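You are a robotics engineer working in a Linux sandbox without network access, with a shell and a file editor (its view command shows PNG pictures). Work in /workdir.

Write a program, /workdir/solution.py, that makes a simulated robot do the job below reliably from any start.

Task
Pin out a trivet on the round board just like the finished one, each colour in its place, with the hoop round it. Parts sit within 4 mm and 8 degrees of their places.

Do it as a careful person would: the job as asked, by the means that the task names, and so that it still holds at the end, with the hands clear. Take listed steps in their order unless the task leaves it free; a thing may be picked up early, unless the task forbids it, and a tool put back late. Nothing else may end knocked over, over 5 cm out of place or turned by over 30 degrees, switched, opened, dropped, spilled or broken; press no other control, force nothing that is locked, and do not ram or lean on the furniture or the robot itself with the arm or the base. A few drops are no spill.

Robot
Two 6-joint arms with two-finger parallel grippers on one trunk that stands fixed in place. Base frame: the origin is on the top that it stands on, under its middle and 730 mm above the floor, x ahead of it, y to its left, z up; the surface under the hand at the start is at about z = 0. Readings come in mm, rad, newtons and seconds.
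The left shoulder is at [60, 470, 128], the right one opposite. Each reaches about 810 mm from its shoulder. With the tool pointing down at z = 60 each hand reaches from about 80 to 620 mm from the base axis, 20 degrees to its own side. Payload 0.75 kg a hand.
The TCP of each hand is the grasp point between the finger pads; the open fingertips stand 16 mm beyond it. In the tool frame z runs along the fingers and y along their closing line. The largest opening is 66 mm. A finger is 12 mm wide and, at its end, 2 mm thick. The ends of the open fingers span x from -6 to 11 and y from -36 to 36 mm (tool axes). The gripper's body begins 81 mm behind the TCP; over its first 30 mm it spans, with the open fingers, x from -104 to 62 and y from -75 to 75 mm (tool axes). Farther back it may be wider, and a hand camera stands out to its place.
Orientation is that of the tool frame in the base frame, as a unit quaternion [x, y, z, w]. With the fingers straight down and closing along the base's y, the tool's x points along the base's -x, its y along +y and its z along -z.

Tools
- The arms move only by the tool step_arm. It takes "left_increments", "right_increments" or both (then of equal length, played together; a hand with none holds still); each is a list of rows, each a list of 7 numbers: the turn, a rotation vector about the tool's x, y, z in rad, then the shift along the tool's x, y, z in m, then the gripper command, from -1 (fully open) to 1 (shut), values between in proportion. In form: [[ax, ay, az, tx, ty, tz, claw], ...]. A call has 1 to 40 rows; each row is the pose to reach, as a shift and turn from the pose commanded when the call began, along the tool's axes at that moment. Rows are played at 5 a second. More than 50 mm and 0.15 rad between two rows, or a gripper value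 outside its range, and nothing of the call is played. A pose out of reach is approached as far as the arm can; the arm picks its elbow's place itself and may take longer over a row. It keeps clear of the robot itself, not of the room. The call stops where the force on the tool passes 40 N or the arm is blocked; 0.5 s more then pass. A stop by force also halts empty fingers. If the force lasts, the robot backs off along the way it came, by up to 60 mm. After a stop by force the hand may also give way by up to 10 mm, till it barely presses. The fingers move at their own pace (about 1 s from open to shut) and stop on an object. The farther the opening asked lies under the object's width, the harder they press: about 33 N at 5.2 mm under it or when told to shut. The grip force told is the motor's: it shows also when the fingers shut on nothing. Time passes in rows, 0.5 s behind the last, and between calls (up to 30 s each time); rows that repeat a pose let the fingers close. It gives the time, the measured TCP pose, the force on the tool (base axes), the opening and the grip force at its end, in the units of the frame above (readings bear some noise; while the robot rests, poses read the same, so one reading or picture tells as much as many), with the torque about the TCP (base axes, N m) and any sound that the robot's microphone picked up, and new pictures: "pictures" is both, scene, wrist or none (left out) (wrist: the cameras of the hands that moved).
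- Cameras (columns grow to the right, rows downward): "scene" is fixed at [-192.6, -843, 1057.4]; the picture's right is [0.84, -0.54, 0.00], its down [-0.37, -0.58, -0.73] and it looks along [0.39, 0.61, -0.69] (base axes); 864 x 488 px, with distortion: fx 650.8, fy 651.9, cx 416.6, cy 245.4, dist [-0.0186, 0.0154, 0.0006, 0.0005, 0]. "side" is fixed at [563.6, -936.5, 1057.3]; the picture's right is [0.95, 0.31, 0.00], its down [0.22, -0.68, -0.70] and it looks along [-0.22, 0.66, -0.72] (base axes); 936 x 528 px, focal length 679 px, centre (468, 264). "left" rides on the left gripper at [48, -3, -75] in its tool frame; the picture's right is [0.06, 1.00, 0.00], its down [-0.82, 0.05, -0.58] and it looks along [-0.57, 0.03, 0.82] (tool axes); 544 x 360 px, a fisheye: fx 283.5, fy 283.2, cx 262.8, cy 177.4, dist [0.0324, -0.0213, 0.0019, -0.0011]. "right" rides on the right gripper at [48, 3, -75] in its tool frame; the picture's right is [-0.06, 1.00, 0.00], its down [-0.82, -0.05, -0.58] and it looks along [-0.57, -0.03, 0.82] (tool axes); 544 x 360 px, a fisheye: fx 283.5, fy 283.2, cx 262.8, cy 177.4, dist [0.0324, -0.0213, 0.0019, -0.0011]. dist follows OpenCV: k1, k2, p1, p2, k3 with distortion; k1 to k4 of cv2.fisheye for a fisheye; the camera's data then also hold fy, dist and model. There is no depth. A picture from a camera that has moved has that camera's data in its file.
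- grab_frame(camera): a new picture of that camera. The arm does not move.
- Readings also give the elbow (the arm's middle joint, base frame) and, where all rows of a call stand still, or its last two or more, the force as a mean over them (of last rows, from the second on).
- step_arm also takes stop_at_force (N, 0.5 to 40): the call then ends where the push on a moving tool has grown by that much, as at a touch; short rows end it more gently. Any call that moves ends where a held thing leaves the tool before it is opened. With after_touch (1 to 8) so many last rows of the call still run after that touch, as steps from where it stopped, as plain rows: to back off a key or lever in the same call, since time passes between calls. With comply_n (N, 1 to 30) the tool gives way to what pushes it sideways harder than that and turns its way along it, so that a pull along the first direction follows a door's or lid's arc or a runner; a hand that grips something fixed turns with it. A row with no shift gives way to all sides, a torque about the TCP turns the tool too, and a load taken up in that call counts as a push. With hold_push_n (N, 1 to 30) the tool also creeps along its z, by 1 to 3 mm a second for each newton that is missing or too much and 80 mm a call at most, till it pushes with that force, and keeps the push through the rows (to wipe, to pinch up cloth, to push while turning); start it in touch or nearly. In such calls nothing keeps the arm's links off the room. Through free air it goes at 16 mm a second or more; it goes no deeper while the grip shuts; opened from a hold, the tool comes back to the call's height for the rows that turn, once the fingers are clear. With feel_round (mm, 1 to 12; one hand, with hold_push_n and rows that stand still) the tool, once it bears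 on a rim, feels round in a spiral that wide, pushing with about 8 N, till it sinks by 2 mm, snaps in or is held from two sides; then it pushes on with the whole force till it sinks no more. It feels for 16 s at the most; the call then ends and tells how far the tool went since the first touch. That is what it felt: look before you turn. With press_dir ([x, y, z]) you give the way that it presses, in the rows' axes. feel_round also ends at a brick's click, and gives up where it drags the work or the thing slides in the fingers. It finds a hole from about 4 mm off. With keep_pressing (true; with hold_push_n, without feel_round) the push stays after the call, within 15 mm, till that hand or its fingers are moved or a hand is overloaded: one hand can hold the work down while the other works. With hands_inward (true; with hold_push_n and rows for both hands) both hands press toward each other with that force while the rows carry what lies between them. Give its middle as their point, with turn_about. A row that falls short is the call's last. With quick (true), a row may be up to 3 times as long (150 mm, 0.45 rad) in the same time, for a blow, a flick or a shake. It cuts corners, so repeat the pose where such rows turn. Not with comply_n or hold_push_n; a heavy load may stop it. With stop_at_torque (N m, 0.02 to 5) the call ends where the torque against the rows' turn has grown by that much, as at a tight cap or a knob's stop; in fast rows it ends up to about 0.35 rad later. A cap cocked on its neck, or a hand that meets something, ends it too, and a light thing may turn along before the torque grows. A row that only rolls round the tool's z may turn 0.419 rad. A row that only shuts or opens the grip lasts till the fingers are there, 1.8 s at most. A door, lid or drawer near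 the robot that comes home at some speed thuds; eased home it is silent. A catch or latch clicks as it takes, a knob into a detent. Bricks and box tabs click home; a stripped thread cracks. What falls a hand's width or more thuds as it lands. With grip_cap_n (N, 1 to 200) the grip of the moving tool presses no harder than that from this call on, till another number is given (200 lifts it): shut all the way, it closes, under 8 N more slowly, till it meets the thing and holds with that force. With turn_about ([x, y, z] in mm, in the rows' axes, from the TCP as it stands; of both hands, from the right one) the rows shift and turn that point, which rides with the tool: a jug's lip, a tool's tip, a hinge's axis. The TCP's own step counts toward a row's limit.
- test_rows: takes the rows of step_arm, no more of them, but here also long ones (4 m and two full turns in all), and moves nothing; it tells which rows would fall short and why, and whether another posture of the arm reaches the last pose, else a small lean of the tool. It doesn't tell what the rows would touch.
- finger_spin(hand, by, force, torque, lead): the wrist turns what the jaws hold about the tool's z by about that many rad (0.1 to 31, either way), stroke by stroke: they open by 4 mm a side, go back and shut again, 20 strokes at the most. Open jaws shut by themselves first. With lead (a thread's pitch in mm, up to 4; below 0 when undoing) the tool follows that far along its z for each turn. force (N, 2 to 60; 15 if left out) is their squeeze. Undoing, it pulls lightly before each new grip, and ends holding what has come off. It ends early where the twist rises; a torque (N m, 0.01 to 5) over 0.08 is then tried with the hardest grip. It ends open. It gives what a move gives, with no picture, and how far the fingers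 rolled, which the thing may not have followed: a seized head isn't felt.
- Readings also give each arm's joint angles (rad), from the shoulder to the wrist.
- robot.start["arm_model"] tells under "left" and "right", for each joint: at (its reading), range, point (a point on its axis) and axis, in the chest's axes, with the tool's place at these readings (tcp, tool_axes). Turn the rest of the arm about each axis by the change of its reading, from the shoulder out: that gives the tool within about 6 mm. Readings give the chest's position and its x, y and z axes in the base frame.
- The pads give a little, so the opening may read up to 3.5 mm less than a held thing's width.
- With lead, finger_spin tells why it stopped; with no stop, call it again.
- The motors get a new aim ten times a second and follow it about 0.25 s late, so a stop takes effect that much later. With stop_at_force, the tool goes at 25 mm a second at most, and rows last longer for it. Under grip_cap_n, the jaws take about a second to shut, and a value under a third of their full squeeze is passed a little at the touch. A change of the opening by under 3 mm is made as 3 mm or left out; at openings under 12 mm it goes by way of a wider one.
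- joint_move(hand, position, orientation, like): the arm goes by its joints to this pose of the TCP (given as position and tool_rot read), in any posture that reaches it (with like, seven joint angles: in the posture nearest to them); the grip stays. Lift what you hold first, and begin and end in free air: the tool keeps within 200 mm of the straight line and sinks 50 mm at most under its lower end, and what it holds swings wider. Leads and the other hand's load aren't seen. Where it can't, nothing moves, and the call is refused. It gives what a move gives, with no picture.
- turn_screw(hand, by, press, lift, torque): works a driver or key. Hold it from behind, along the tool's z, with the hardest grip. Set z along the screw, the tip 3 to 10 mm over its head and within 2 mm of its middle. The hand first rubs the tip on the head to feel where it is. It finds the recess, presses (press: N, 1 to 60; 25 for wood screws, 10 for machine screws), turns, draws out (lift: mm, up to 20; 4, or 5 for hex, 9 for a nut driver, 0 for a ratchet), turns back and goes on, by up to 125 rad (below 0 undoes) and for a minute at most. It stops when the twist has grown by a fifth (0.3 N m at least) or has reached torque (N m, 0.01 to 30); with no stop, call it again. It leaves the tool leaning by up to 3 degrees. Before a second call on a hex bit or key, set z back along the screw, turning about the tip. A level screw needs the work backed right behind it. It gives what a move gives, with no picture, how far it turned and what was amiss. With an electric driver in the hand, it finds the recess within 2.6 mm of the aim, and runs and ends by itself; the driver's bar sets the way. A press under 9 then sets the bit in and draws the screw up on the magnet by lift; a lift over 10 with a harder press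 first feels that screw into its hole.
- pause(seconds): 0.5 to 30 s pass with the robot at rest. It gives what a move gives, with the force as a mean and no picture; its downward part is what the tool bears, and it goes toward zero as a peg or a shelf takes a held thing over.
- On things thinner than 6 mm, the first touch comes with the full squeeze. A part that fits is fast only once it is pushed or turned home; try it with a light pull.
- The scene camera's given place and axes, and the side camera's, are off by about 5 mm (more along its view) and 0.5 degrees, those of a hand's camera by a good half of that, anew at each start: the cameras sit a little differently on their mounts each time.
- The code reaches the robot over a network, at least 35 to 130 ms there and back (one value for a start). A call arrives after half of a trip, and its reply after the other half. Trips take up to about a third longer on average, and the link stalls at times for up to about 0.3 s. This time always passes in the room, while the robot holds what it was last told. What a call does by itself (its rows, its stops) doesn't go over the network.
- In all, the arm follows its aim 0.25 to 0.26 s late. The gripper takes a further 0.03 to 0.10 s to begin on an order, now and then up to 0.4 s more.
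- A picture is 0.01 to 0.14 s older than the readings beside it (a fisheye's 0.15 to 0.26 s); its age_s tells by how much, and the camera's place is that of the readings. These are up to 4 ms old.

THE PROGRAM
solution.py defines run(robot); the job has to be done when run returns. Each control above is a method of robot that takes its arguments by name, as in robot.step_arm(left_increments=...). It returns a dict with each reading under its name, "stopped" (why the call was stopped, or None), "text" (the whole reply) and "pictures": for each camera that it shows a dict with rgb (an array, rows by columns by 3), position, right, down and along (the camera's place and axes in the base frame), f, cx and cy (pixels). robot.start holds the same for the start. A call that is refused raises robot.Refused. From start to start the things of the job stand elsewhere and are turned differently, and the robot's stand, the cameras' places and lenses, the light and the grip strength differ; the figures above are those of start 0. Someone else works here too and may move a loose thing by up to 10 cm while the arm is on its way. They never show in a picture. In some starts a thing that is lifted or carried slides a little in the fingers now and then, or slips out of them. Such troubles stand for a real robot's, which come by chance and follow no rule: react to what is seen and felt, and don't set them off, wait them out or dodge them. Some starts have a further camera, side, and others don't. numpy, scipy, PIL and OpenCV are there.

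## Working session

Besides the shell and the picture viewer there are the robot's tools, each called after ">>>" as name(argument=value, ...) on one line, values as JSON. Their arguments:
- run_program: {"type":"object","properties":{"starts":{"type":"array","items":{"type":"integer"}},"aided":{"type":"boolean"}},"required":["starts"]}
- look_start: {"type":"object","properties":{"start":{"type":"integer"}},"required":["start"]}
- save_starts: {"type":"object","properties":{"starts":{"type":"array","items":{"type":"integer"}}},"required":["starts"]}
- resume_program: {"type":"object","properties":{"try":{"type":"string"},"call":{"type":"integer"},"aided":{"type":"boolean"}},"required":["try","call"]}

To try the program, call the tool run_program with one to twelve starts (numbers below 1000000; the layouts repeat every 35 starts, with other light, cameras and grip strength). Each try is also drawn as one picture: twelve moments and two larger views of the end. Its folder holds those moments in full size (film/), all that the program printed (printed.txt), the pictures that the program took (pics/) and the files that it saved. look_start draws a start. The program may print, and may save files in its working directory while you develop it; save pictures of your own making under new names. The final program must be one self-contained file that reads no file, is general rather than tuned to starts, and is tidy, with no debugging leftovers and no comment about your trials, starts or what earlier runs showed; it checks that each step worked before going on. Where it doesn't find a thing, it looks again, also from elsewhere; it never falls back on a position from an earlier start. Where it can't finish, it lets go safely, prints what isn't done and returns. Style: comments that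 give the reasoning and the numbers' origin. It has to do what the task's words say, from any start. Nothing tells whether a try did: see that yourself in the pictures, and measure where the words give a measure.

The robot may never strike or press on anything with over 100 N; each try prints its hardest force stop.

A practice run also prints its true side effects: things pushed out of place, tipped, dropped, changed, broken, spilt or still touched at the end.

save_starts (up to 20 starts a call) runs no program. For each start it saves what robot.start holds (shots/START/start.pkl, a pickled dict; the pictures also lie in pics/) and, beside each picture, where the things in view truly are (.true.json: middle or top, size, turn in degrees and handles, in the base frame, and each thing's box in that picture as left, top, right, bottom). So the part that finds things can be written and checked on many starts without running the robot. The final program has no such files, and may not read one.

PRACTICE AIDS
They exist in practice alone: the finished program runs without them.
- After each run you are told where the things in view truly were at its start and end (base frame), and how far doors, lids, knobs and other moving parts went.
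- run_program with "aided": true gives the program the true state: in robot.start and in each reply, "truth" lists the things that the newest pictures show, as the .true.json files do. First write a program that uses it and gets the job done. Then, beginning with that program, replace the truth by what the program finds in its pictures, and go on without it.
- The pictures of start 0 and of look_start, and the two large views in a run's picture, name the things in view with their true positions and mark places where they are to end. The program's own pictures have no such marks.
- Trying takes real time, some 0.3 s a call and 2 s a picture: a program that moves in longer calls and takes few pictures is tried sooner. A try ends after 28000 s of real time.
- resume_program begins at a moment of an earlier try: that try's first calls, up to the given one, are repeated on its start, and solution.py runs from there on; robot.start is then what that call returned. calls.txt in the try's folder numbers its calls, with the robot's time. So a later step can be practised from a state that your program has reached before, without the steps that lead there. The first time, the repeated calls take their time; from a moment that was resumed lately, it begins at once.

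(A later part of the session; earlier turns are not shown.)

```bash
cd /workdir && cat src/p4_parts.py
```

```text
# ---------------------------------------------------------------- rosettes, beads and the hoop

class Kind:
    """A kind of part, as a solid of revolution; profile holds (radius, height) of the upper half of its section."""

    def __init__(self, name, roughness, sure, profile):
        self.name, self.roughness, self.sure = name, roughness, sure
        self.section = np.array([(r, side * z) for r, z in profile for side in (-1, 1)])
        self.radius, self.half = self.section.max(0)
        self.surface = np.vstack([ring(r, z, 72) for r, z in self.section])


# Sections fitted to the outlines in hand camera pictures; the weave makes the outline ripple by the roughness.
ROSETTE = Kind("rosette", 0.35, 0.72, [(27.6, 0.8), (26.9, 2.2), (25.3, 3)])
BEAD = Kind("bead", 0.1, 0.85, [(9.5, 0), (9.5, 2), (9.4, 3.5), (9.05, 4.9), (8.3, 6.1), (7.3, 7.1), (6, 7.5)])
HOOP = Kind("hoop", 0.2, 0.62, [(87, 5.5), (87.8, 7), (89.5, 7.5), (91.2, 7), (92, 5.5)])
BORE_RADIUS, BORE_MOUTH = 2.6, 6.85     # where a bead's bore begins to look dark
HOOP_WALL, HOOP_STRIPES = 89.5, 54      # the radius of the middle of the hoop's wall, and its light stripes


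def opponent(rgb):
    """Lightness and two colour differences; these count double, as shadows change them least."""
    r, g, b = np.moveaxis(rgb, -1, 0)
    return np.stack([(r + g + b) / 3, 1.5 * (r - b), 2 * g - r - b], -1)


def doubt(shift, turn, lever=(0, 0, 0)):
    """The covariance of a pose that may be off by so much along and about each axis; it lies at lever from the pivot."""
    root = np.diag(np.r_[np.ones(3) * shift, np.ones(3) * turn])
    root[:3, 3:] = np.cross(root[3:, 3:], lever).T
    return root @ root.T


class Part:
    """A part's middle and axis, with the covariance of their shift and turn."""

    def __init__(self, kind, colour, centre, axis=UP, covariance=None):
        self.kind, self.colour, self.centre, self.axis = kind, colour, np.array(centre, float), unit(axis)
        self.covariance = doubt(1, 0.02) if covariance is None else covariance
        # Of the last fit: the share of the outline that was visible, the share of that which lay on an edge,
        # how many pixels it was swollen, and how dark a bead's bore showed.
        self.seen = self.match = self.swell = self.bore = 0.0

    def __str__(self):
        return f"{self.colour} {self.kind.name}"

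    def placed(self, p, R):
        """This part, given in the frame (p, R), in the outer frame."""
        both = np.kron(np.eye(2), R)
        return Part(self.kind, self.colour, p + R @ self.centre, R @ self.axis, both @ self.covariance @ both.T)

    def within(self, p, R):
        return self.placed(-R.T @ p, R.T)

    def alike(self, other):
        return self.kind is other.kind and self.colour == other.colour

    def near(self, other, view):
        """Whether the two could be one and the same part; along the view's line of sight that is hard to tell."""
        way, sight = other.centre - self.centre, unit(self.centre - view.p)
        return self.kind is other.kind and norm(np.cross(way, sight)) < 0.5 * self.kind.radius + 4 and norm(way) < 40

    def bulk(self):
        return self.points(self.kind.surface[::3])

    def tilt(self):
        return np.arccos(min(1.0, abs(self.axis[2])))

    def angle_to(self, other):
        return np.arccos(min(1.0, abs(self.axis @ other.axis)))

    def points(self, local):
        return self.centre + local @ turn_between(UP, self.axis).T

    def outline(self, view):
        """Points of the part that lie on its outline in this view, and for each a direction out of the part."""
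        if self.kind is HOOP:
            out = ring(1, 0, 120)
            P = self.points(out[:, None] * HOOP.section[:, :1] + UP * HOOP.section[:, 1:])
            across = unit(np.cross(self.points(np.cross(UP, out)) - self.centre, P.mean(1) - view.p))
            extent, rows = ((P - view.p) * across[:, None]).sum(2), np.arange(len(P))
            return np.vstack([P[rows, extent.argmax(1)], P[rows, extent.argmin(1)]]), np.vstack([across, -across])
        P = self.points(self.kind.surface)
        Q = (P - view.p) @ turn_between(UP, unit(self.centre - view.p))
        flat = (1000 * Q[:, :2] / np.maximum(Q[:, 2:], 1)).astype(np.float32)
        hull = cv2.convexHull(flat, returnPoints=False).ravel()
        hull = np.r_[hull, hull[0]]
        # The points are spread evenly, so that the share of them on an edge is a share of the outline's length.
        length = np.r_[0, np.cumsum(norm(np.diff(flat[hull], axis=0)))]
        P = np.column_stack([np.interp(np.arange(72) * length[-1] / 72, length, x) for x in P[hull].T])
        across = unit(np.cross(np.roll(P, 1, 0) - np.roll(P, -1, 0), P - view.p))
        return P, across * np.sign((across * (P - self.centre)).sum())

    def edge_marks(self, view, image, reach):
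        """The outline's points with the pixels and normals of the picture's edges, up to reach pixels away."""
        P, across = self.outline(view)
        uv = view.project(P)
        tangent = unit(view.project(P + 0.1 * np.cross(across, unit(P - view.p))) - uv)
        normal = tangent[:, ::-1] * [1, -1]
        normal *= np.sign(((view.project(P + 0.1 * across) - uv) * normal).sum(1))[:, None]
        line = uv[:, None] + normal[:, None] * np.arange(-reach - 1, reach + 4.01, 0.5)[:, None]
        colour = np.mean([sample(image, line + k * tangent[:, None]) for k in (-1, 0, 1)], 0)
        change = norm(opponent(colour[:, 4:] - colour[:, :-4]))
        # The outline has an even ground outside it, which the edges within the weave have not.
        edge = change[:, :-6] - 0.6 * np.nan_to_num(np.maximum(change[:, 6:] - 8, 0))
        level = 20 + 0.15 * np.nan_to_num(colour[:, 2:-8].mean(2))
        strength = np.nan_to_num(np.tanh(np.maximum(edge, 0) / level))
        # First the whole outline is shifted and swollen to where it meets most edges; then each point looks round it.
        steps = np.arange(-reach, reach + 0.1, max(1, reach / 8))
        trials = np.array(list(itertools.product(steps, steps, steps[np.abs(steps) <= reach / 3])))
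        offset = trials[:, :2] @ normal.T + trials[:, 2:]
        index = np.clip((offset + reach) * 2, 0, 4 * reach).round().astype(int)
        votes = (strength[np.arange(len(P)), index] * (np.abs(offset) <= reach)).sum(1) - 0.5 * norm(trials) / reach
        near = np.exp(-0.5 * ((np.arange(4 * reach + 1) / 2 - reach - offset[votes.argmax(), :, None]) / (1.5 + reach / 4)) ** 2)
        k = np.clip((np.nan_to_num(edge) * near).argmax(1), 1, 4 * reach - 1)
        rows = np.arange(len(P))
        around = change[rows[:, None], k[:, None] + [-1, 0, 1]]
        visible = np.isfinite(change[:, 2 * reach - 2:2 * reach + 3]).all(1)
        good = np.isfinite(around).all(1) & (strength[rows, k] > 0.25)
        at = k + peaks(np.nan_to_num(around))[0] - 1
        return P[good], (uv + normal * (at / 2 - reach)[:, None])[good], normal[good], visible

    def bore_mark(self, view, reach):
        """The mouth of a bead's bore with the pixel and contrast of the dark spot that matches it; None if none shows."""
        facing = self.axis * np.sign(self.axis @ (view.p - self.centre))
        mouth = self.centre + facing * BORE_MOUTH
        squarely = facing @ unit(view.p - mouth)
        if squarely < 0.35:
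            return None
        uv = view.project(mouth)
        rim = view.project(mouth + ring(BORE_RADIUS, 0) @ turn_between(UP, facing).T) - uv
        spots = uv + np.stack(np.meshgrid(*[np.arange(-reach, reach + 0.1, 0.5)] * 2), -1)
        light = np.log(view.visible() + 10)
        inside, outside = (sample(light, spots[:, :, None] + rim * k) for k in (0.7, 1.35))
        # Within 10 degrees of its axis the camera looks through the bore, and anything may show there.
        change = np.abs(outside - inside) if squarely > 0.985 else outside - inside
        contrast = np.nan_to_num(np.sort(change.mean(-1), -1)[..., :9].mean(-1))
        if contrast.max() < 0.07:
            return None
        weight = np.maximum(contrast - 0.8 * contrast.max(), 0)
        return mouth, (spots * weight[..., None]).sum((0, 1)) / weight.sum(), contrast.max()

    def fit(self, view, slack, reaches=(8, 3, 2), swell=None):
        """The part refitted to this view; slack is the covariance of what may have changed since the last one.

        Blur, glare and the weave swell the outline by some pixels; swell gives them where they are known.
        """
        image, x = view.visible(), np.zeros(7)
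        root = np.linalg.cholesky(self.covariance + slack + doubt(1e-3, 1e-5))
        rough = np.hypot(0.45, self.kind.roughness * view.f[0] / norm(self.centre - view.p))
        swell, leeway = (0.0, rough) if swell is None else (swell, 0.25)
        part = self
        for reach in reaches:
            P, seen, normal, visible = part.edge_marks(view, image, reach)
            edges = len(P)
            bore = part.bore_mark(view, reach + 2) if self.kind is BEAD and reach <= 4 else None
            if bore:
                P, seen, normal = (np.vstack(pair) for pair in zip((P, seen, normal), point_mark(*bore[:2], 2.0)))
            arms = (P - part.centre) @ rot(root[3:] @ x[:6])

            def misfit(x):
                step = root @ x[:6]
                error = ((view.project(self.centre + step[:3] + arms @ rot(step[3:]).T) - seen) * normal).sum(1)
                error[:edges] += swell + leeway * x[6]
                return np.r_[error, x]      # neighbouring marks err alike, so each counts as good to 1 px only

            x, information, error = solve(misfit, x, 0.7, 3)
            step = root @ x[:6]
            part = Part(self.kind, self.colour, self.centre + step[:3], rot(step[3:]) @ self.axis,
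                        root @ np.linalg.inv(information)[:6, :6] @ root.T)
        part.seen, part.swell = visible.mean(), swell + leeway * x[6]
        part.match = min(1.0, np.exp(-0.5 * (error[:edges] / (0.3 + 0.6 * rough)) ** 2).sum() / max(visible.sum(), 12))
        # A bead's outline suits several tilts and only its dark bore tells which. That has to show if the bead
        # faces the camera, unless the camera looks right through it.
        facing = abs(part.axis @ unit(view.p - part.centre))
        if bore and norm(error[edges:edges + 2]) < 2.5:
            part.bore = bore[2]
        elif self.kind is BEAD:
            part.match *= 0.7 if 0.55 < facing < 0.96 else 0.86
        # Seen edge on, a rosette would match any straight edge.
        if self.kind is ROSETTE and facing < 0.3:
            part.match *= 0.5
        return part

    def study(self, views):
        """The pose that suits all these views best; it is tried upright first, then tilted every way."""
        tilts = {BEAD: (35, 65, 90), ROSETTE: (18, 36, 55), HOOP: (7, 14)}[self.kind]
        axes = [self.axis] + [UP * np.cos(tilt * DEG) + way for tilt in tilts for way in ring(np.sin(tilt * DEG), 0, 8)]
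        best = None
        for axis in axes:
            part, matches = Part(self.kind, self.colour, self.centre, axis, doubt([4, 4, 8], tilts[0] * DEG / 2)), []
            for view in views:
                part = part.fit(view, doubt(0.7, 0.005), (18, 7, 3, 2))
                matches.append(part.match)
            # A part lies on something, between the table and the pins' tips; one view tells heights to about 8 mm.
            lowest = part.bulk()[:, 2].min()
            part.match = np.mean(matches) / 2 + min(matches) / 2 - max(0, -8 - lowest, lowest - 40) / 50
            if best is None or part.match > best.match + 0.02:
                best = part
            if best.match > self.kind.sure:
                break
        return best

    def gone(self, view):
        """Whether this view has a good sight of the part's place and shows no such outline there."""
        way = self.centre - view.p
        if norm(way) > 380 or unit(way)[2] > -0.7 or not np.isfinite(sample(view.rgb, view.project(self.centre[None]))).all():
            return False
        part = self.fit(view, doubt(4, 0.05), (10, 3, 2))
        return part.seen > 0.75 and part.match < 0.3

    def told(self, rows, values, sigmas):
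        """The part, given that these rows of its pose (shift, then turn) have to change by values, give or take."""
        gain = self.covariance[:, rows] @ np.linalg.inv(self.covariance[np.ix_(rows, rows)] + np.diag(np.square(sigmas)))
        step = gain @ values
        part = Part(self.kind, self.colour, self.centre + step[:3], rot(step[3:]) @ self.axis,
                    self.covariance - gain @ self.covariance[rows])
        part.match, part.swell = self.match, self.swell
        return part

    def colour_seen(self, view):
        """The colour that this view shows in the part's place; None if no part has it, or if it is not one all over."""
        facing = unit(view.p - self.centre)
        if self.kind is HOOP:
            # In step with the stripes, the logarithm of the lightness swings by 0.3 to 0.5; on other things by 0.05.
            wall = self.points(ring(HOOP_WALL, 4 * np.sign(self.axis @ facing), 720))
            light = np.log(sample(view.visible(0.4), view.project(wall)).sum(1) + 60).reshape(12, -1)
            wave = np.exp(2j * np.pi * HOOP_STRIPES * np.arange(60) / 720)
            swing = 2 * np.abs(((light - light.mean(1, keepdims=True)) * wave).mean(1))
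            return "striped" if (swing > 0.12).sum() > max(2, np.isfinite(swing).sum() / 2) else None
        if self.kind is BEAD:
            P = self.centre + np.stack([ring(r, 0, 24) for r in (4.5, 6, 7.5)], 1) @ turn_between(UP, facing).T
        else:
            P = self.points(np.stack([ring(r, np.sign(self.axis @ facing) * 3, 48) for r in (14, 17, 20, 23)], 1))
        rgb = sample(view.visible(0.4), view.project(P)) + 3
        # Each picture has an exposure of its own, so lightness is taken against the picture's bright parts.
        rgb /= np.percentile(view.rgb[::4, ::4].mean(2), 85)
        whole, *sectors = (colour_name(self.kind, some.reshape(-1, 3)) for some in [rgb, *np.split(rgb, 6)])
        # A cream bead is smooth, unlike the weave: its lightness changes little from one sample to the next.
        change = np.abs(np.diff(np.log(rgb.sum(2)), axis=0))
        if self.kind is BEAD and whole == "cream" and (change > 0.2).sum() > 0.22 * np.isfinite(change).sum():
            return None
        shown = np.isfinite(rgb[..., 0]).reshape(6, -1).mean(1) > 1 / 3
        return whole if sectors.count(whole) > (0.45 if self.kind is BEAD else 0.7) * shown.sum() else None


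def colour_name(kind, rgb):
    """The colour of a part of this kind that shows these pixels; None if there is none such, or too few show.

    As logarithms against green, (red, blue) measure (-0.43, -0.32) on green and (0.04, -0.11) on cream beads,
    (0.1, -0.2) on cream, (0.07, -0.05) on black and (0.25 or more, -0.1) on red rosettes, (0.22, -0.39) on wood
    and (-0.13, 0.11) on the table.
    """
    shown = np.isfinite(rgb[:, 0])
    if shown.mean() <= 1 / 3:
        return None
    dark, light, bright = np.log(np.percentile(rgb[shown].mean(1), [20, 50, 80]))
    red, _, blue = np.log(np.median(rgb[shown] / rgb[shown, 1:2], 0))
    if kind is BEAD:
        if red < -0.22 and blue < -0.12:
            return "green"
        return "cream" if -0.08 < red < 0.2 and blue > -0.3 and light > -0.7 else None
    if red < -0.03 or blue < -0.28:
        return None
    if red > 0.2:
        return "red"
    # Glare can make the black one light or speckled, but not yellow.
    if bright - dark > max(0.42, 1.1 + 4 * blue):
        return "striped"
    return "black" if light - 5 * blue < 0.2 else "cream"


def on_table(P):
    """Whether places lie on the robot's table; the next table has hoops and bands that are no part of the job."""
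    return (P[..., 0] > -90) & (P[..., 0] < 740) & (np.abs(P[..., 1]) < 570)


def spot_discs(view, kind, height):
    """Guesses at parts of this kind: discs of its size that have more of a part's colour than all round them."""
    r, g, b = np.moveaxis(np.log(view.visible(0.7) + 20), -1, 0)
    pale = np.minimum(np.minimum(r, g), b)
    uv = np.stack(np.meshgrid(*[np.arange(0.0, n, 2) for n in pale.shape[::-1]]), -1)
    centres = view.at_height(uv, height)
    sight = unit(centres - view.p)
    u = unit(np.cross(sight, UP + 1e-6))
    sideways, upright, flat = (view.project(centres + e) - uv for e in (u, np.cross(u, sight), np.cross(u, UP)))

    def circle(image, radius, other, middle=uv):
        """The image's values, least first, on a circle round each pixel; sideways and other span its plane."""
        x, y, _ = ring(1, 0, 16).T[..., None]
        offsets = (sideways[:, :, None] * x + other[:, :, None] * y) * np.atleast_3d(radius)[..., None]
        values = sample(image, (middle[:, :, None] + offsets).reshape(len(uv), -1, 2))
        return np.sort(values.reshape(*offsets.shape[:3], -1), 2)

    # A bead looks round from all sides; a rosette is taken to lie flat.
    if kind is BEAD:
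        creamy = np.minimum(g - np.nanmedian(g) + 0.6, 0) - 1.5 * np.hypot(r - g - 0.05, b - g + 0.11)
        # Where wood meets table their colours mix to cream, in a line that is too thin to last through this.
        creamy = cv2.morphologyEx(np.nan_to_num(creamy, nan=-1), cv2.MORPH_OPEN, np.ones((3, 3), np.uint8))
        image, other = np.dstack([1.5 * (g - np.maximum(r, b)), pale, creamy]), upright
    else:
        busy = cv2.GaussianBlur(np.nan_to_num(stripes(view)), (0, 0), 2)
        image, other = np.dstack([r - g, 2 * pale, -np.maximum(r, b), busy]), flat
    inside = circle(image, 0.7 * kind.radius, other)
    outside = -circle(-image, 1.1 * kind.radius + 1.5 + 2 / norm(sideways), other)
    contrast = np.nan_to_num(inside[:, :, 2:7].mean(2) - outside[:, :, 1:3].mean(2)).max(-1)
    if kind is BEAD:
        # On pale wood in glare only the bore tells; unlike a brass pin it is as dark in red as in blue.
        mouth, image = view.project(centres + BORE_MOUTH * UP), np.dstack([1.4 * r - 0.4 * b, creamy])
        face, bore = circle(image, 4.8, flat, mouth), circle(image, 1.3, flat, mouth)
        darker, uneven = face[:, :, 1, 0] - bore[:, :, 12, 0], face[:, :, 13, 0] - face[:, :, 1, 0]
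        contrast = np.fmax(contrast, (darker - 0.7 * uneven) * (face[:, :, 8, 1] > -0.2))
    usable = np.isfinite(outside[:, :, 10, 0]) & (sight[..., 2] < -0.6) & on_table(centres) & (norm(other) > 0.45)
    score = cv2.GaussianBlur((contrast * usable).clip(0).astype(np.float32), (0, 0), 0.6)
    found = []
    while score.max() > (0.1 if kind is BEAD else 0.15) and len(found) < 16:
        best = np.unravel_index(score.argmax(), score.shape)
        near = norm(centres - centres[best]) < 1.5 * kind.radius
        weight = np.maximum(score - 0.5 * score[best], 0) * near
        found.append(Part(kind, None, np.tensordot(weight, centres, 2) / weight.sum()))
        score[near] = 0
    return found


def stripes(view):
    """1 where light and dark lie close together, as on the hoop, and 0 on even ground."""
    light, window = np.log(cv2.GaussianBlur(view.rgb.sum(2), (0, 0), 0.6) + 60), np.ones((5, 5), np.uint8)
    image = np.clip((cv2.dilate(light, window) - cv2.erode(light, window) - 0.15) / 0.55, 0, 1)
    image[view.hidden > 0] = np.nan
    return image


def spot_hoop(view, height):
    """A guess at the hoop, if there is one: the best ring of stripes that has its size and even ground round it."""
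    cell = 3.0
    x, y = np.meshgrid(np.arange(-90, 740, cell), np.arange(-600, 600, cell), indexing="ij")
    grid = np.dstack([x, y, np.full(x.shape, height)])
    busy = sample(stripes(view), view.project(grid))
    shown = (np.isfinite(busy) & (unit(grid - view.p)[..., 2] < -0.45)).astype(np.float32)
    r = np.hypot(*np.meshgrid(*[np.arange(-40, 41) * cell] * 2))

    def mean_on(radius):
        band = (np.abs(r - radius) < cell).astype(np.float32)
        total, share = (cv2.filter2D(image, -1, band / band.sum(), borderType=cv2.BORDER_CONSTANT)
                        for image in (np.nan_to_num(busy) * shown, shown))
        return total / np.maximum(share, 0.6)

    score = mean_on(HOOP.radius - 2.5) - mean_on(HOOP.radius + 16)
    best = np.unravel_index(score.argmax(), score.shape)
    return [Part(HOOP, None, grid[best])] if score[best] > 0.35 else []
```

```bash
cd /workdir && cat src/p5_room.py src/p6_bench.py
```

```text
# ---------------------------------------------------------------- the finished trivet on its stand

# The stand's make, measured in hand camera pictures: the card's lean and the height of the trivet's middle.
CARD_LEAN, SAMPLE_HEIGHT = 57.7 * DEG, 106.0
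# The stand's side view as (distance behind the trivet's middle, height); it is 240 mm wide.
STAND_SIDE, STAND_HALF_WIDTH = np.array([[-68, 0], [-68, 14], [66, 228], [88, 230], [120, 10], [120, 0]]), 121.0
KINDS = [ROSETTE] * 7 + [BEAD] * 6      # what goes on each pin


class Stand:
    """The middle of the finished trivet, the way its card leans away, and how far off that place may be."""

    def __init__(self, middle, yaw, margin):
        self.middle, self.yaw, self.margin = middle, yaw, margin
        # The card's axes answer to the board's: up the card is away from the robot, as a worker would compare them.
        self.R = rot([0, 0, yaw]) @ rot([0, -CARD_LEAN, 0])

    def outline(self):
        side = np.array([[x, 0, z] for x, z in STAND_SIDE])
        local = np.vstack([side + [0, y, 0] for y in np.linspace(-STAND_HALF_WIDTH, STAND_HALF_WIDTH, 7)])
        return self.middle * [1, 1, 0] + local @ rot([0, 0, self.yaw]).T

    def pattern(self, view):
        """The colour on each pin, None where it does not show."""
        return [Part(kind, None, self.middle + self.R @ (pin + UP * (kind.half - HOOP.half)), self.R[:, 2]).colour_seen(view)
                for kind, pin in zip(KINDS, PINS)]


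def find_stand(view, margin):
    """The stand as this view shows it; None if it does not show."""
    rgb = view.visible()
    r, g, b = np.moveaxis(np.log(rgb + 20), -1, 0)
    image = np.clip(np.dstack([stripes(view), (r - g - 0.3) / 0.2, (g - np.maximum(r, b) - 0.05) / 0.15,
                               (warmth(rgb) - 0.05) / 0.1]), 0, 1)
    along = np.linspace(-1, 1, 12)[:, None] * [0, 112, 0]

    def shown(poses, local, channel):
        """The channel's mean over the last axis of points given in the card's axes, for poses (x, y, z, yaw)."""
        c, s = np.cos(poses[:, 3:]), np.sin(poses[:, 3:])
        x, y, z = (local.reshape(-1, 3) @ rot([0, -CARD_LEAN, 0]).T).T
        P = poses[:, None, :3] + np.stack([c * x - s * y, s * x + c * y, 0 * c + z], -1)
        values = np.nan_to_num(sample(image[..., channel], view.project(P)), nan=0.2)
        return values.reshape(-1, *local.shape[:-1]).mean(-1)

    def score(poses):
        """A ring of stripes on a plain card, red rosettes and green beads inside it, and a wooden lip below."""
        hoop = shown(poses, ring(89.5, 3, 24), 0) - shown(poses, ring(105, -7.5, 24), 0)
        red = np.sort(shown(poses, PINS[1:7, None] + ring(22, -2, 8), 1), 1)[:, -2:].mean(1)
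        green = np.sort(shown(poses, PINS[7:, None] + ring(5, 3, 4), 2), 1)[:, -3:].mean(1)
        lip = shown(poses, along + [-115, 0, -1], 3) - shown(poses, along + [-104, 0, -7.5], 3)
        return hoop + 0.5 * (red + green + lip) - 0.1 * ((poses[:, 2] - SAMPLE_HEIGHT) / margin * 2) ** 2

    grid = block((150, -500, -48), (740, 500, 48), 8)
    poses = np.column_stack([grid[:, :2], np.full(len(grid), SAMPLE_HEIGHT), grid[:, 2] * DEG])
    poses = np.vstack([some[shown(some, PINS[1:7], 1) > 0.25] for some in np.array_split(poses, 8)])[:30000]
    if len(poses) == 0:
        return None
    best = poses[score(poses).argmax()]
    for step in (4, 4, 3, 2, 2, 1, 1):
        poses = best + step * np.array(list(itertools.product((-1, 0, 1), repeat=4))) * [1, 1, 1, DEG]
        best = poses[score(poses).argmax()]
    return Stand(best[:3], best[3], margin) if score(best[None])[0] > 1.3 else None


# ---------------------------------------------------------------- keeping clear

def block(low, high, step):
    axes = [np.linspace(a, b, int(np.ceil((b - a) / step)) + 1) for a, b in zip(low, high)]
    return np.stack(np.meshgrid(*axes), -1).reshape(-1, 3)


# The open hand in tool axes, within the stated bounds and as the fixed cameras show it: rail, bracket, camera,
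# wrist, knuckles and fingertips.
HAND = np.vstack([block((-24, -76, -111), (24, 76, -78), 16), block((-106, -26, -140), (-24, 26, -81), 16),
                  block((24, -16, -111), (64, 16, -68), 16), block((-35, -35, -235), (35, 35, -111), 24),
                  block((-22, -69, -78), (22, 69, -34), 20)])
TIPS = block((-2, -35, TIP), (8, 35, TIP), 12)


def finger_points(shut, opening):
    """All that the two fingers fill between these two openings, in tool axes; they are wedges."""
    up, x, y = block((0, 0, 0), (1, 1, 1), 0.125).T
    up = up ** 1.5
    finger = np.column_stack([-1.6 - 18 * up + x * (9.8 + 28 * up),
                              shut / 2 + y * ((opening - shut) / 2 + 2.2 + 22 * up), TIP - 50 * up])
    return np.vstack([finger, finger * [1, -1, 1]])


class Heights:
    """How high things reach over each spot of the table."""
    CELL, CORNER, SHAPE = 2.0, np.array([-260.0, -720.0]), (540, 720)

    def __init__(self, top=None):
        # The table counts as 1 mm lower than it is: the soft arm may brush it with its fingertips.
        self.top = np.full(self.SHAPE, -1, np.float32) if top is None else top.copy()
        self.widened = {}

    @classmethod
    def places(cls):
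        return np.moveaxis(np.indices(cls.SHAPE), 0, -1) * cls.CELL + cls.CORNER

    def cells(self, P):
        index = np.clip(((P[..., :2] - self.CORNER) / self.CELL).round().astype(int), 0, np.array(self.SHAPE) - 1)
        return index[..., 0], index[..., 1]

    def post(self, centre, radius, top):
        near = block(centre * [1, 1, 0] - [radius, radius, 0], centre * [1, 1, 0] + [radius, radius, 0], self.CELL / 2)
        cells = self.cells(near[norm((near - centre)[:, :2]) <= radius])
        self.top[cells] = np.maximum(self.top[cells], top)

    def add_part(self, part):
        shares = [1] if part.kind is HOOP else np.linspace(0, 1, int(part.kind.radius))
        P = part.points(np.vstack([ring(r * share, z, int(4 * r)) for r, z in part.kind.section for share in shares]))
        np.maximum.at(self.top, self.cells(P), P[:, 2] + 0.5)

    def add_stand(self, stand):
        x, y = np.moveaxis((self.places() - stand.middle[:2]) @ rot([0, 0, stand.yaw])[:2, :2], -1, 0)
        x = x - np.clip(x - STAND_SIDE[2, 0], -stand.margin, stand.margin)
        top = np.interp(x, *STAND_SIDE[1:-1].T, left=-1, right=-1)
        self.top = np.maximum(self.top, np.where(np.abs(y) < STAND_HALF_WIDTH + stand.margin, top, -1).astype(np.float32))

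    def gap(self, P, margin):
        """The least height of these points above anything that comes within margin of them sideways."""
        if margin not in self.widened:
            size = 2 * int(round(margin / self.CELL)) + 1
            self.widened[margin] = cv2.dilate(self.top, cv2.getStructuringElement(cv2.MORPH_ELLIPSE, (size, size)))
        return (P[..., 2] - self.widened[margin][self.cells(P)]).min()


def forearm_points(arm, q):
    """The underside of the forearm, which is about 70 mm thick."""
    elbow, _, wrist = arm.frames(q)[2][2:5]
    across = unit(np.cross(wrist - elbow, UP))
    return np.vstack([np.linspace(elbow, wrist, 14) + across * y - 35 * UP for y in (-35, 0, 35)])


# ---------------------------------------------------------------- getting about and looking

# (radius, top) of the robot's mast and of an arm's foot as the fixed cameras show them, with 10 mm to spare.
MAST, FOOT = [(60, 60), (50, 125), (35, 600)], [(113, 25), (75, 200)]
CRUISE = 58.0       # fingertips and load travel this high: 20 mm over the pins, and what slips out falls little
MARGINS = [-6, 0, 4, 8, 16, 28]     # grades of clearance; the first stands for none
SIGHT = unit([-0.36, 0, 0.93])      # from the hand camera past the fingertips, in tool axes
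LOW_WOOD, LOW_PINS = 11.0, 21.0     # the height of the boards that the parts come on, and of the pins in the strip
# Views of the board that tell the joints' errors apart, the farthest first: yaw, tilt, roll (degrees), distance.
CALIBRATION_VIEWS = [(0, 0, 0, 210), (0, 30, -10, 170), (50, 10, 0, 140), (50, 30, 10, 110),
                     (15, -10, 0, 110), (0, 10, -10, 85), (-30, 25, 0, 100), (-30, -5, 10, 150)]


def level(v):
    return v * np.array([1.0, 1.0, 0.0])


def find_way(arm, start, end, passable):
    """Postures from start to end, all of them passable; None if there seem to be none.

    Unless the direct swing will do, trees of random short moves grow from both ends till a swing joins them.
    """
    def clear(a, b):
        return b is not None and passable(b) and all(map(passable, arm.swing(a, b)))

    stops, trees, dice = [start, end] * clear(start, end), ([[start]], [[end]]), np.random.default_rng(0)
    for k in range(600):
        if stops:
            for skipped in range(len(stops) - 2, 0, -1):
                if clear(stops[skipped - 1], stops[skipped + 1]):
                    del stops[skipped]
            return [q for a, b in zip(stops, stops[1:]) for q in arm.swing(a, b)]
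        own, other = trees[k % 2], trees[1 - k % 2]
        branch = own[dice.integers(len(own))]
        p, R = arm.forward(branch[-1])
        shift, turn = dice.normal(size=(2, 3)) * [[90, 90, 40], [0.15, 0.15, 0.6]] * dice.uniform(0.3, 1)
        q = arm.inverse(p + level(shift) + abs(shift[2]) * UP, rot(turn) @ R, branch[-1])
        if clear(branch[-1], q):
            own.append(branch + [q])
            rest = min(other, key=lambda rest: norm(rest[-1] - q))
            stops = (own[-1] + rest[::-1])[::-1 if k % 2 else 1] * clear(q, rest[-1])
    return None


class Bench:
    """The arms and all that they have seen of the table."""

    def __init__(self, robot):
        self.robot = robot
        self.arms = [Arm(robot, side) for side in ("left", "right")]
        self.posts = [(np.zeros(3), *post) for post in MAST] + [(level(arm.shoulder), *post) for arm in self.arms for post in FOOT]
        self.board = None
        self.loose, self.seated, self.ruled_out, self.brass = [], [], [], []
        self.wood = np.full(Heights.SHAPE, np.nan)      # 1 where wood showed last, 0 where the table did
        self.map_room(None)

    def map_room(self, stand):
        self.stand, self.tall = stand, Heights()
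        x, y = np.moveaxis(Heights.places(), -1, 0)
        self.tall.top[(x > 740) | (np.abs(y) > 590)] = 600      # the walls and the next table's things
        for post in self.posts:
            self.tall.post(*post)
        if stand:
            self.tall.add_stand(stand)

    def obstacles(self, target=None):
        """The heights of everything known but the target."""
        others, wood = self.seated + self.loose, self.wood > 0
        if target:
            others = [part for part in others if part.kind is not target.kind or norm(part.centre - target.centre) > 9]
            # A cream or striped part may itself have passed for wood; seen aslant, the hoop's wall spreads by 16 mm.
            off = norm(Heights.places() - target.centre[:2])
            wood &= np.abs(off - HOOP_WALL) > 16 if target.kind is HOOP else off > target.kind.radius + 4
        heights = Heights(np.maximum(self.tall.top, np.where(wood, LOW_WOOD, -1).astype(np.float32)))
        for spot in self.brass:
            heights.post(spot, 1, LOW_PINS)
        heights.post(self.board.centre, BOARD_RADIUS, BOARD_HEIGHT)
        for pin in self.board.world(PINS):
            heights.post(pin, PIN_RADIUS + 0.5, BOARD_HEIGHT + PIN_HEIGHT)
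        for part in others:
            heights.add_part(part)
        return heights

    # Getting about.

    @staticmethod
    def shape(load):
        return np.vstack([HAND, TIPS] + ([load.bulk()] if load else []))

    def room(self, arm, q):
        """The grade of clearance between the tall things and the forearm, hand and load in this posture."""
        p, R = arm.forward(q)
        # The robot stops a hand that comes within 96 mm of its shoulder; only the camera may come closer.
        if norm(p + HAND[HAND[:, 0] < 25] @ R.T - arm.shoulder).min() < 101:
            return MARGINS[0]
        P = np.vstack([p + self.shape(arm.load) @ R.T, forearm_points(arm, q)])
        P[:, 2] = np.maximum(P[:, 2], 5)
        return next((margin for margin in MARGINS[:0:-1] if self.tall.gap(P, margin) > 3), MARGINS[0])

    def rise(self, p, R, load):
        return CRUISE - p[2] - (self.shape(load) @ R[2]).min()

    def climb(self, arm, q):
        """The way up from this posture to cruising height; at full stretch it leans toward the shoulder."""
        p, R = arm.forward(q)
        rise = self.rise(p, R, arm.load)
        if rise < 2:
            return [q]
        for lean in (0, 0.5):
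            path = arm.line(q, p + rise * (UP + lean * unit(level(arm.shoulder - p))), R)
            if path:
                return [q] + path
        raise Trouble(f"the {arm.side} arm cannot rise from there")

    @staticmethod
    def home(arm):
        """Beside the work, where the arm hides nothing from the fixed cameras and is out of the other's way."""
        return arm.posture(level(arm.shoulder) + [200, 0, 220], pointing(0))

    def route(self, arm, goal):
        """Up, across and down to the posture goal; None if there is no clear way."""
        up, down = self.climb(arm, arm.joints()), self.climb(arm, goal)[::-1]
        ends = [(arm.forward(q)[0], self.room(arm, q)) for q in (up[-1], down[0])]

        def passable(q):
            """High enough, hand down, and with the margin; toward its ends a way need be no clearer than they."""
            p, R = arm.forward(q)
            wanted = min(margin, *(room + 0.12 * norm(p - at) for at, room in ends))
            return (-300 < self.rise(p, R, arm.load) < 9 and R[2, 2] < -0.55 and arm.allows(q, 0) and
                    self.room(arm, q) >= max(m for m in MARGINS if m <= wanted))

        for margin in (16, 8):
            across = find_way(arm, up[-1], down[0], passable)
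            if across:
                return up[1:] + across + down[1:]
        return None

    def park(self, arm):
        if not arm.parked:
            arm.follow(self.route(arm, self.home(arm)))
            arm.parked = True
        if not arm.aim_known:
            arm.fix_aim()

    def travel(self, arm, goal):
        """Goes to the posture goal, with the other arm out of the way, and returns the view from there."""
        for other in self.arms:
            if other is not arm or not arm.aim_known:
                self.park(other)
        path = self.route(arm, goal)
        arm.parked = arm.parked and path is None
        return arm.follow(path, look=True)

    # Looking.

    def viewpoint(self, arm, spot, R, distance):
        """The posture that shows the spot from so far off, if it is clear and nothing tall is in the line of sight."""
        q = arm.posture(spot - R @ (SIGHT * distance + arm.mount[0]), R)
        if q is None or self.rise(*arm.forward(q), None) > 10 or self.room(arm, q) < 16:
            return None
        return q if self.tall.gap(spot - np.outer(np.arange(40, distance, 8), R @ SIGHT), 4) > 0 else None

    def views_of(self, spot, distance, turn=0.0):
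        """Looks at the spot from the handiest side, then from others that differ from all before by 28 degrees."""
        def effort(option):
            arm, yaw, tilt = option
            return ((yaw - turn) / 70) ** 2 + (tilt / 22) ** 2 + 0.6 * arm.parked + ((norm(spot - arm.shoulder) - 350) / 250) ** 2

        options, sights = list(itertools.product(self.arms, range(-120, 121, 30), (-25, -10, 5, 20, 35))), []
        while options:
            options.sort(key=effort, reverse=True)
            arm, yaw, tilt = options.pop()
            R = pointing(bearing(spot - arm.shoulder) + yaw * DEG, tilt * DEG)
            if all(sight @ R @ SIGHT < np.cos(28 * DEG) for sight in sights):
                q = self.viewpoint(arm, spot, R, distance)
                if q is not None and self.route(arm, q):
                    sights.append(R @ SIGHT)
                    arm.opening = FULL_OPENING
                    yield self.travel(arm, q)

    def by_board(self, view, parts=()):
        """The view with its camera placed by the board's rim, pins and screws, where these parts leave them open."""
        masked = view.copy()
        for part in [*self.seated, *self.loose, *parts]:
            if part.kind is not HOOP:
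                masked.cover(part.bulk(), 3)
        # The calibrated arm is good to about 1 mm and 0.25 degrees here.
        placed = self.board.locate_camera(masked, (5, 3), (1, 0.25 * DEG))[0]
        placed.hidden = view.hidden
        return placed

    def notice(self, view):
        """Brings the loose parts and the map of wood up to date with this view, and returns the parts that it shows."""
        view = view.copy()
        view.cover(self.stand.outline(), 5)
        for centre, radius, top in self.posts:
            for z in np.arange(0, top, 40):
                view.cover(centre + np.vstack([ring(radius - 5, z), ring(radius - 5, min(z + 40, top))]))
        # Parts lie on the table or on boards and pedestals up to 22 mm high.
        guesses = spot_discs(view, BEAD, 12) + spot_discs(view, ROSETTE, 18) + spot_hoop(view, HOOP.half)
        found = []
        for part in guesses:
            likely = part.kind is HOOP or part.colour_seen(view)
            if likely and not any(part.near(other, view) for other in self.seated + self.ruled_out):
                part = part.study([view])
                part.colour = part.colour_seen(view)
                sound = part.colour and part.match > part.kind.sure - 0.14 and part.seen > 0.5
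                if sound and not any(part.near(other, view) for other in self.seated + found):
                    found.append(part)
        self.loose = [old for old in self.loose if not (any(old.near(new, view) for new in found) or old.gone(view))] + found
        for part in found + self.seated:
            view.cover(part.bulk(), 4)
        view.cover(self.board.centre + np.vstack([ring(BOARD_RADIUS, z, 36) for z in (0, -BOARD_HEIGHT)]), 3)
        cells = np.dstack([Heights.places(), np.full(Heights.SHAPE, LOW_WOOD - 2)])
        warm = warmth(sample(view.visible(), view.project(cells)))
        shown = np.isfinite(warm) & (unit(cells - view.p)[..., 2] < -0.65)
        self.wood[shown] = warm[shown] > 0.07
        return found

    def survey(self, spot, turn=0.0):
        for view in itertools.islice(self.views_of(level(spot), 330, turn), 1):
            self.notice(view)

    def inspect(self, hint):
        """The exact pose of a part that was last seen here, from two sides; None if it is not there."""
        self.loose = [part for part in self.loose if part is not hint]
        views, part = [], hint
        for view in itertools.islice(self.views_of(hint.centre, 300 if hint.kind is HOOP else 175), 3):
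            if self.on_board(hint):
                view = self.by_board(view, [hint])
            same = [other for other in self.notice(view) if other.alike(hint) and norm(other.centre - hint.centre) < 45]
            if same:
                part = min(same, key=lambda other: norm(other.centre - part.centre))
                self.loose.remove(part)
            views.append(view)
            if len(views) > 1:
                best = max((part.study(pair) for pair in itertools.combinations(views, 2)), key=lambda fit: fit.match)
                if best.match > hint.kind.sure - 0.22 and hint.colour in [best.colour_seen(view) for view in views]:
                    self.brass = [spot for view in views for spot in self.brass_beside(best, view)]
                    return self.at_rest(best)
        self.ruled_out.append(part)
        return None

    def brass_beside(self, part, view):
        """Spots round a low part where a pin shows: green exceeds blue by 0.38 of their sum there, on wood by 0.22."""
        if part.kind is HOOP or self.on_board(part) or part.bulk()[:, 2].min() > LOW_WOOD + 4:
            return []
        view, reach = view.copy(), part.kind.radius + 22
        view.cover(part.bulk(), 1)
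        spots = level(part.centre) + block((-reach, -reach, 0), (reach, reach, 0), 1) + UP * (LOW_WOOD + LOW_PINS) / 2
        _, green, blue = sample(view.visible(0.5), view.project(spots)).T
        return spots[(green - blue) / (green + blue + 20) > 0.29]

    def on_board(self, part):
        return norm(level(part.centre - self.board.centre)) < BOARD_RADIUS

    def at_rest(self, part):
        """A part that stands about upright at about the height of a known surface is taken to stand on it."""
        floors = [BOARD_HEIGHT, BOARD_HEIGHT + 2 * ROSETTE.half] if self.on_board(part) else [0, 10, 22]
        drop = min((floor + part.kind.half - part.centre[2] for floor in floors), key=abs)
        if abs(drop) > 3.5 or part.tilt() > {BEAD: 14, ROSETTE: 6, HOOP: 2}[part.kind] * DEG:
            return part
        upright = rotvec(turn_between(part.axis, UP * np.sign(part.axis[2])))
        return part.told([2, 3, 4], [drop, *upright[:2]], [0.4, 0.003, 0.003])

    # Taking stock.

    def overviews(self):
        """The fixed cameras' pictures, then the hand cameras' from above the stand's top."""
        for camera in ("scene", "side"):
            if camera in self.robot.start["pictures"]:
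                yield View(self.robot.grab_frame(camera=camera)["pictures"][camera])
        for tilt, arm, azimuth in itertools.product((15, 30), self.arms, (65, 40)):
            azimuth *= -np.sign(arm.shoulder[1]) * DEG
            yield self.travel(arm, arm.posture(level(arm.shoulder) + 330 * heading(azimuth) + 300 * UP, pointing(azimuth, tilt * DEG)))

    def find_board_and_stand(self):
        best = 0
        for view in self.overviews():
            if not self.stand:
                self.map_room(find_stand(view, 30))
            score, place = board_candidates(view)[0]
            if score > best:
                best, self.board = score, Board(place)
            # The whole disc scores near 1, the square stock board near 0.5.
            if self.stand and best > 0.7:
                return
        if not self.stand or best < 0.55:
            raise Trouble("the finished trivet or the round board was not found")

    def calibrate(self, arm):
        """The motors' readings are off by degrees, so the arm learns its true pose from pictures of the empty board."""
        outward = -np.sign(arm.shoulder[1])
        for yaw, tilt, roll, distance in CALIBRATION_VIEWS:
            R = pointing(bearing(self.board.centre - arm.shoulder) - outward * yaw * DEG, tilt * DEG, roll * DEG)
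            q = arm.posture(self.board.centre - R @ SIGHT * distance, R)
            # Without a first sight the hand may be some centimetres off, and stays well away.
            if q is None or self.room(arm, q) < 16 or (distance < 140 and not arm.sights) or not self.route(arm, q):
                continue
            view, board = self.travel(arm, q), Board(self.board.centre, self.board.yaw)
            if not arm.sights:
                board.centre = min((place for _, place in board_candidates(view)), key=lambda place: norm(place - board.centre))
            view, _ = board.locate_camera(view, (25, 15), (15, 3 * DEG))
            board.yaw += board.turn_seen(view)
            view, spots = board.locate_camera(view, (10, 5, 3, 3), (15, 5 * DEG))
            if spots >= 6:
                arm.sights.append(Sight(view, board))
                calibrate(self.arms, self.board)
        if len(arm.sights) < 3:
            raise Trouble(f"the {arm.side} hand's camera did not make out the board's pins")
        arm.gains = (WOOD / np.median([sight.colour for sight in arm.sights], 0)).astype(np.float32)

    def read_sample(self):
        """The colour on each pin of the finished trivet, once it has won by two votes among the views from its front."""
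        votes = [collections.Counter() for _ in PINS]
        arms = sorted(self.arms, key=lambda arm: arm.parked)
        for distance, arm, yaw, tilt in itertools.product((260, 320, 210), arms, (0, 20, -20, 40, -40), (30, 15, 40)):
            R = pointing(self.stand.yaw + yaw * DEG, tilt * DEG)
            q = self.viewpoint(arm, self.stand.middle + 40 * self.stand.R[:, 2], R, distance)
            if q is None or not self.route(arm, q):
                continue
            view = self.travel(arm, q)
            stand = find_stand(view, 8)
            if stand:
                self.map_room(stand)
                for vote, colour in zip(votes, stand.pattern(view)):
                    vote.update([colour] if colour else [])
                if all(vote and 2 * max(vote.values()) - sum(vote.values()) >= 2 for vote in votes):
                    return [max(vote, key=vote.get) for vote in votes]
        raise Trouble("the finished trivet's colours could not be read")
```

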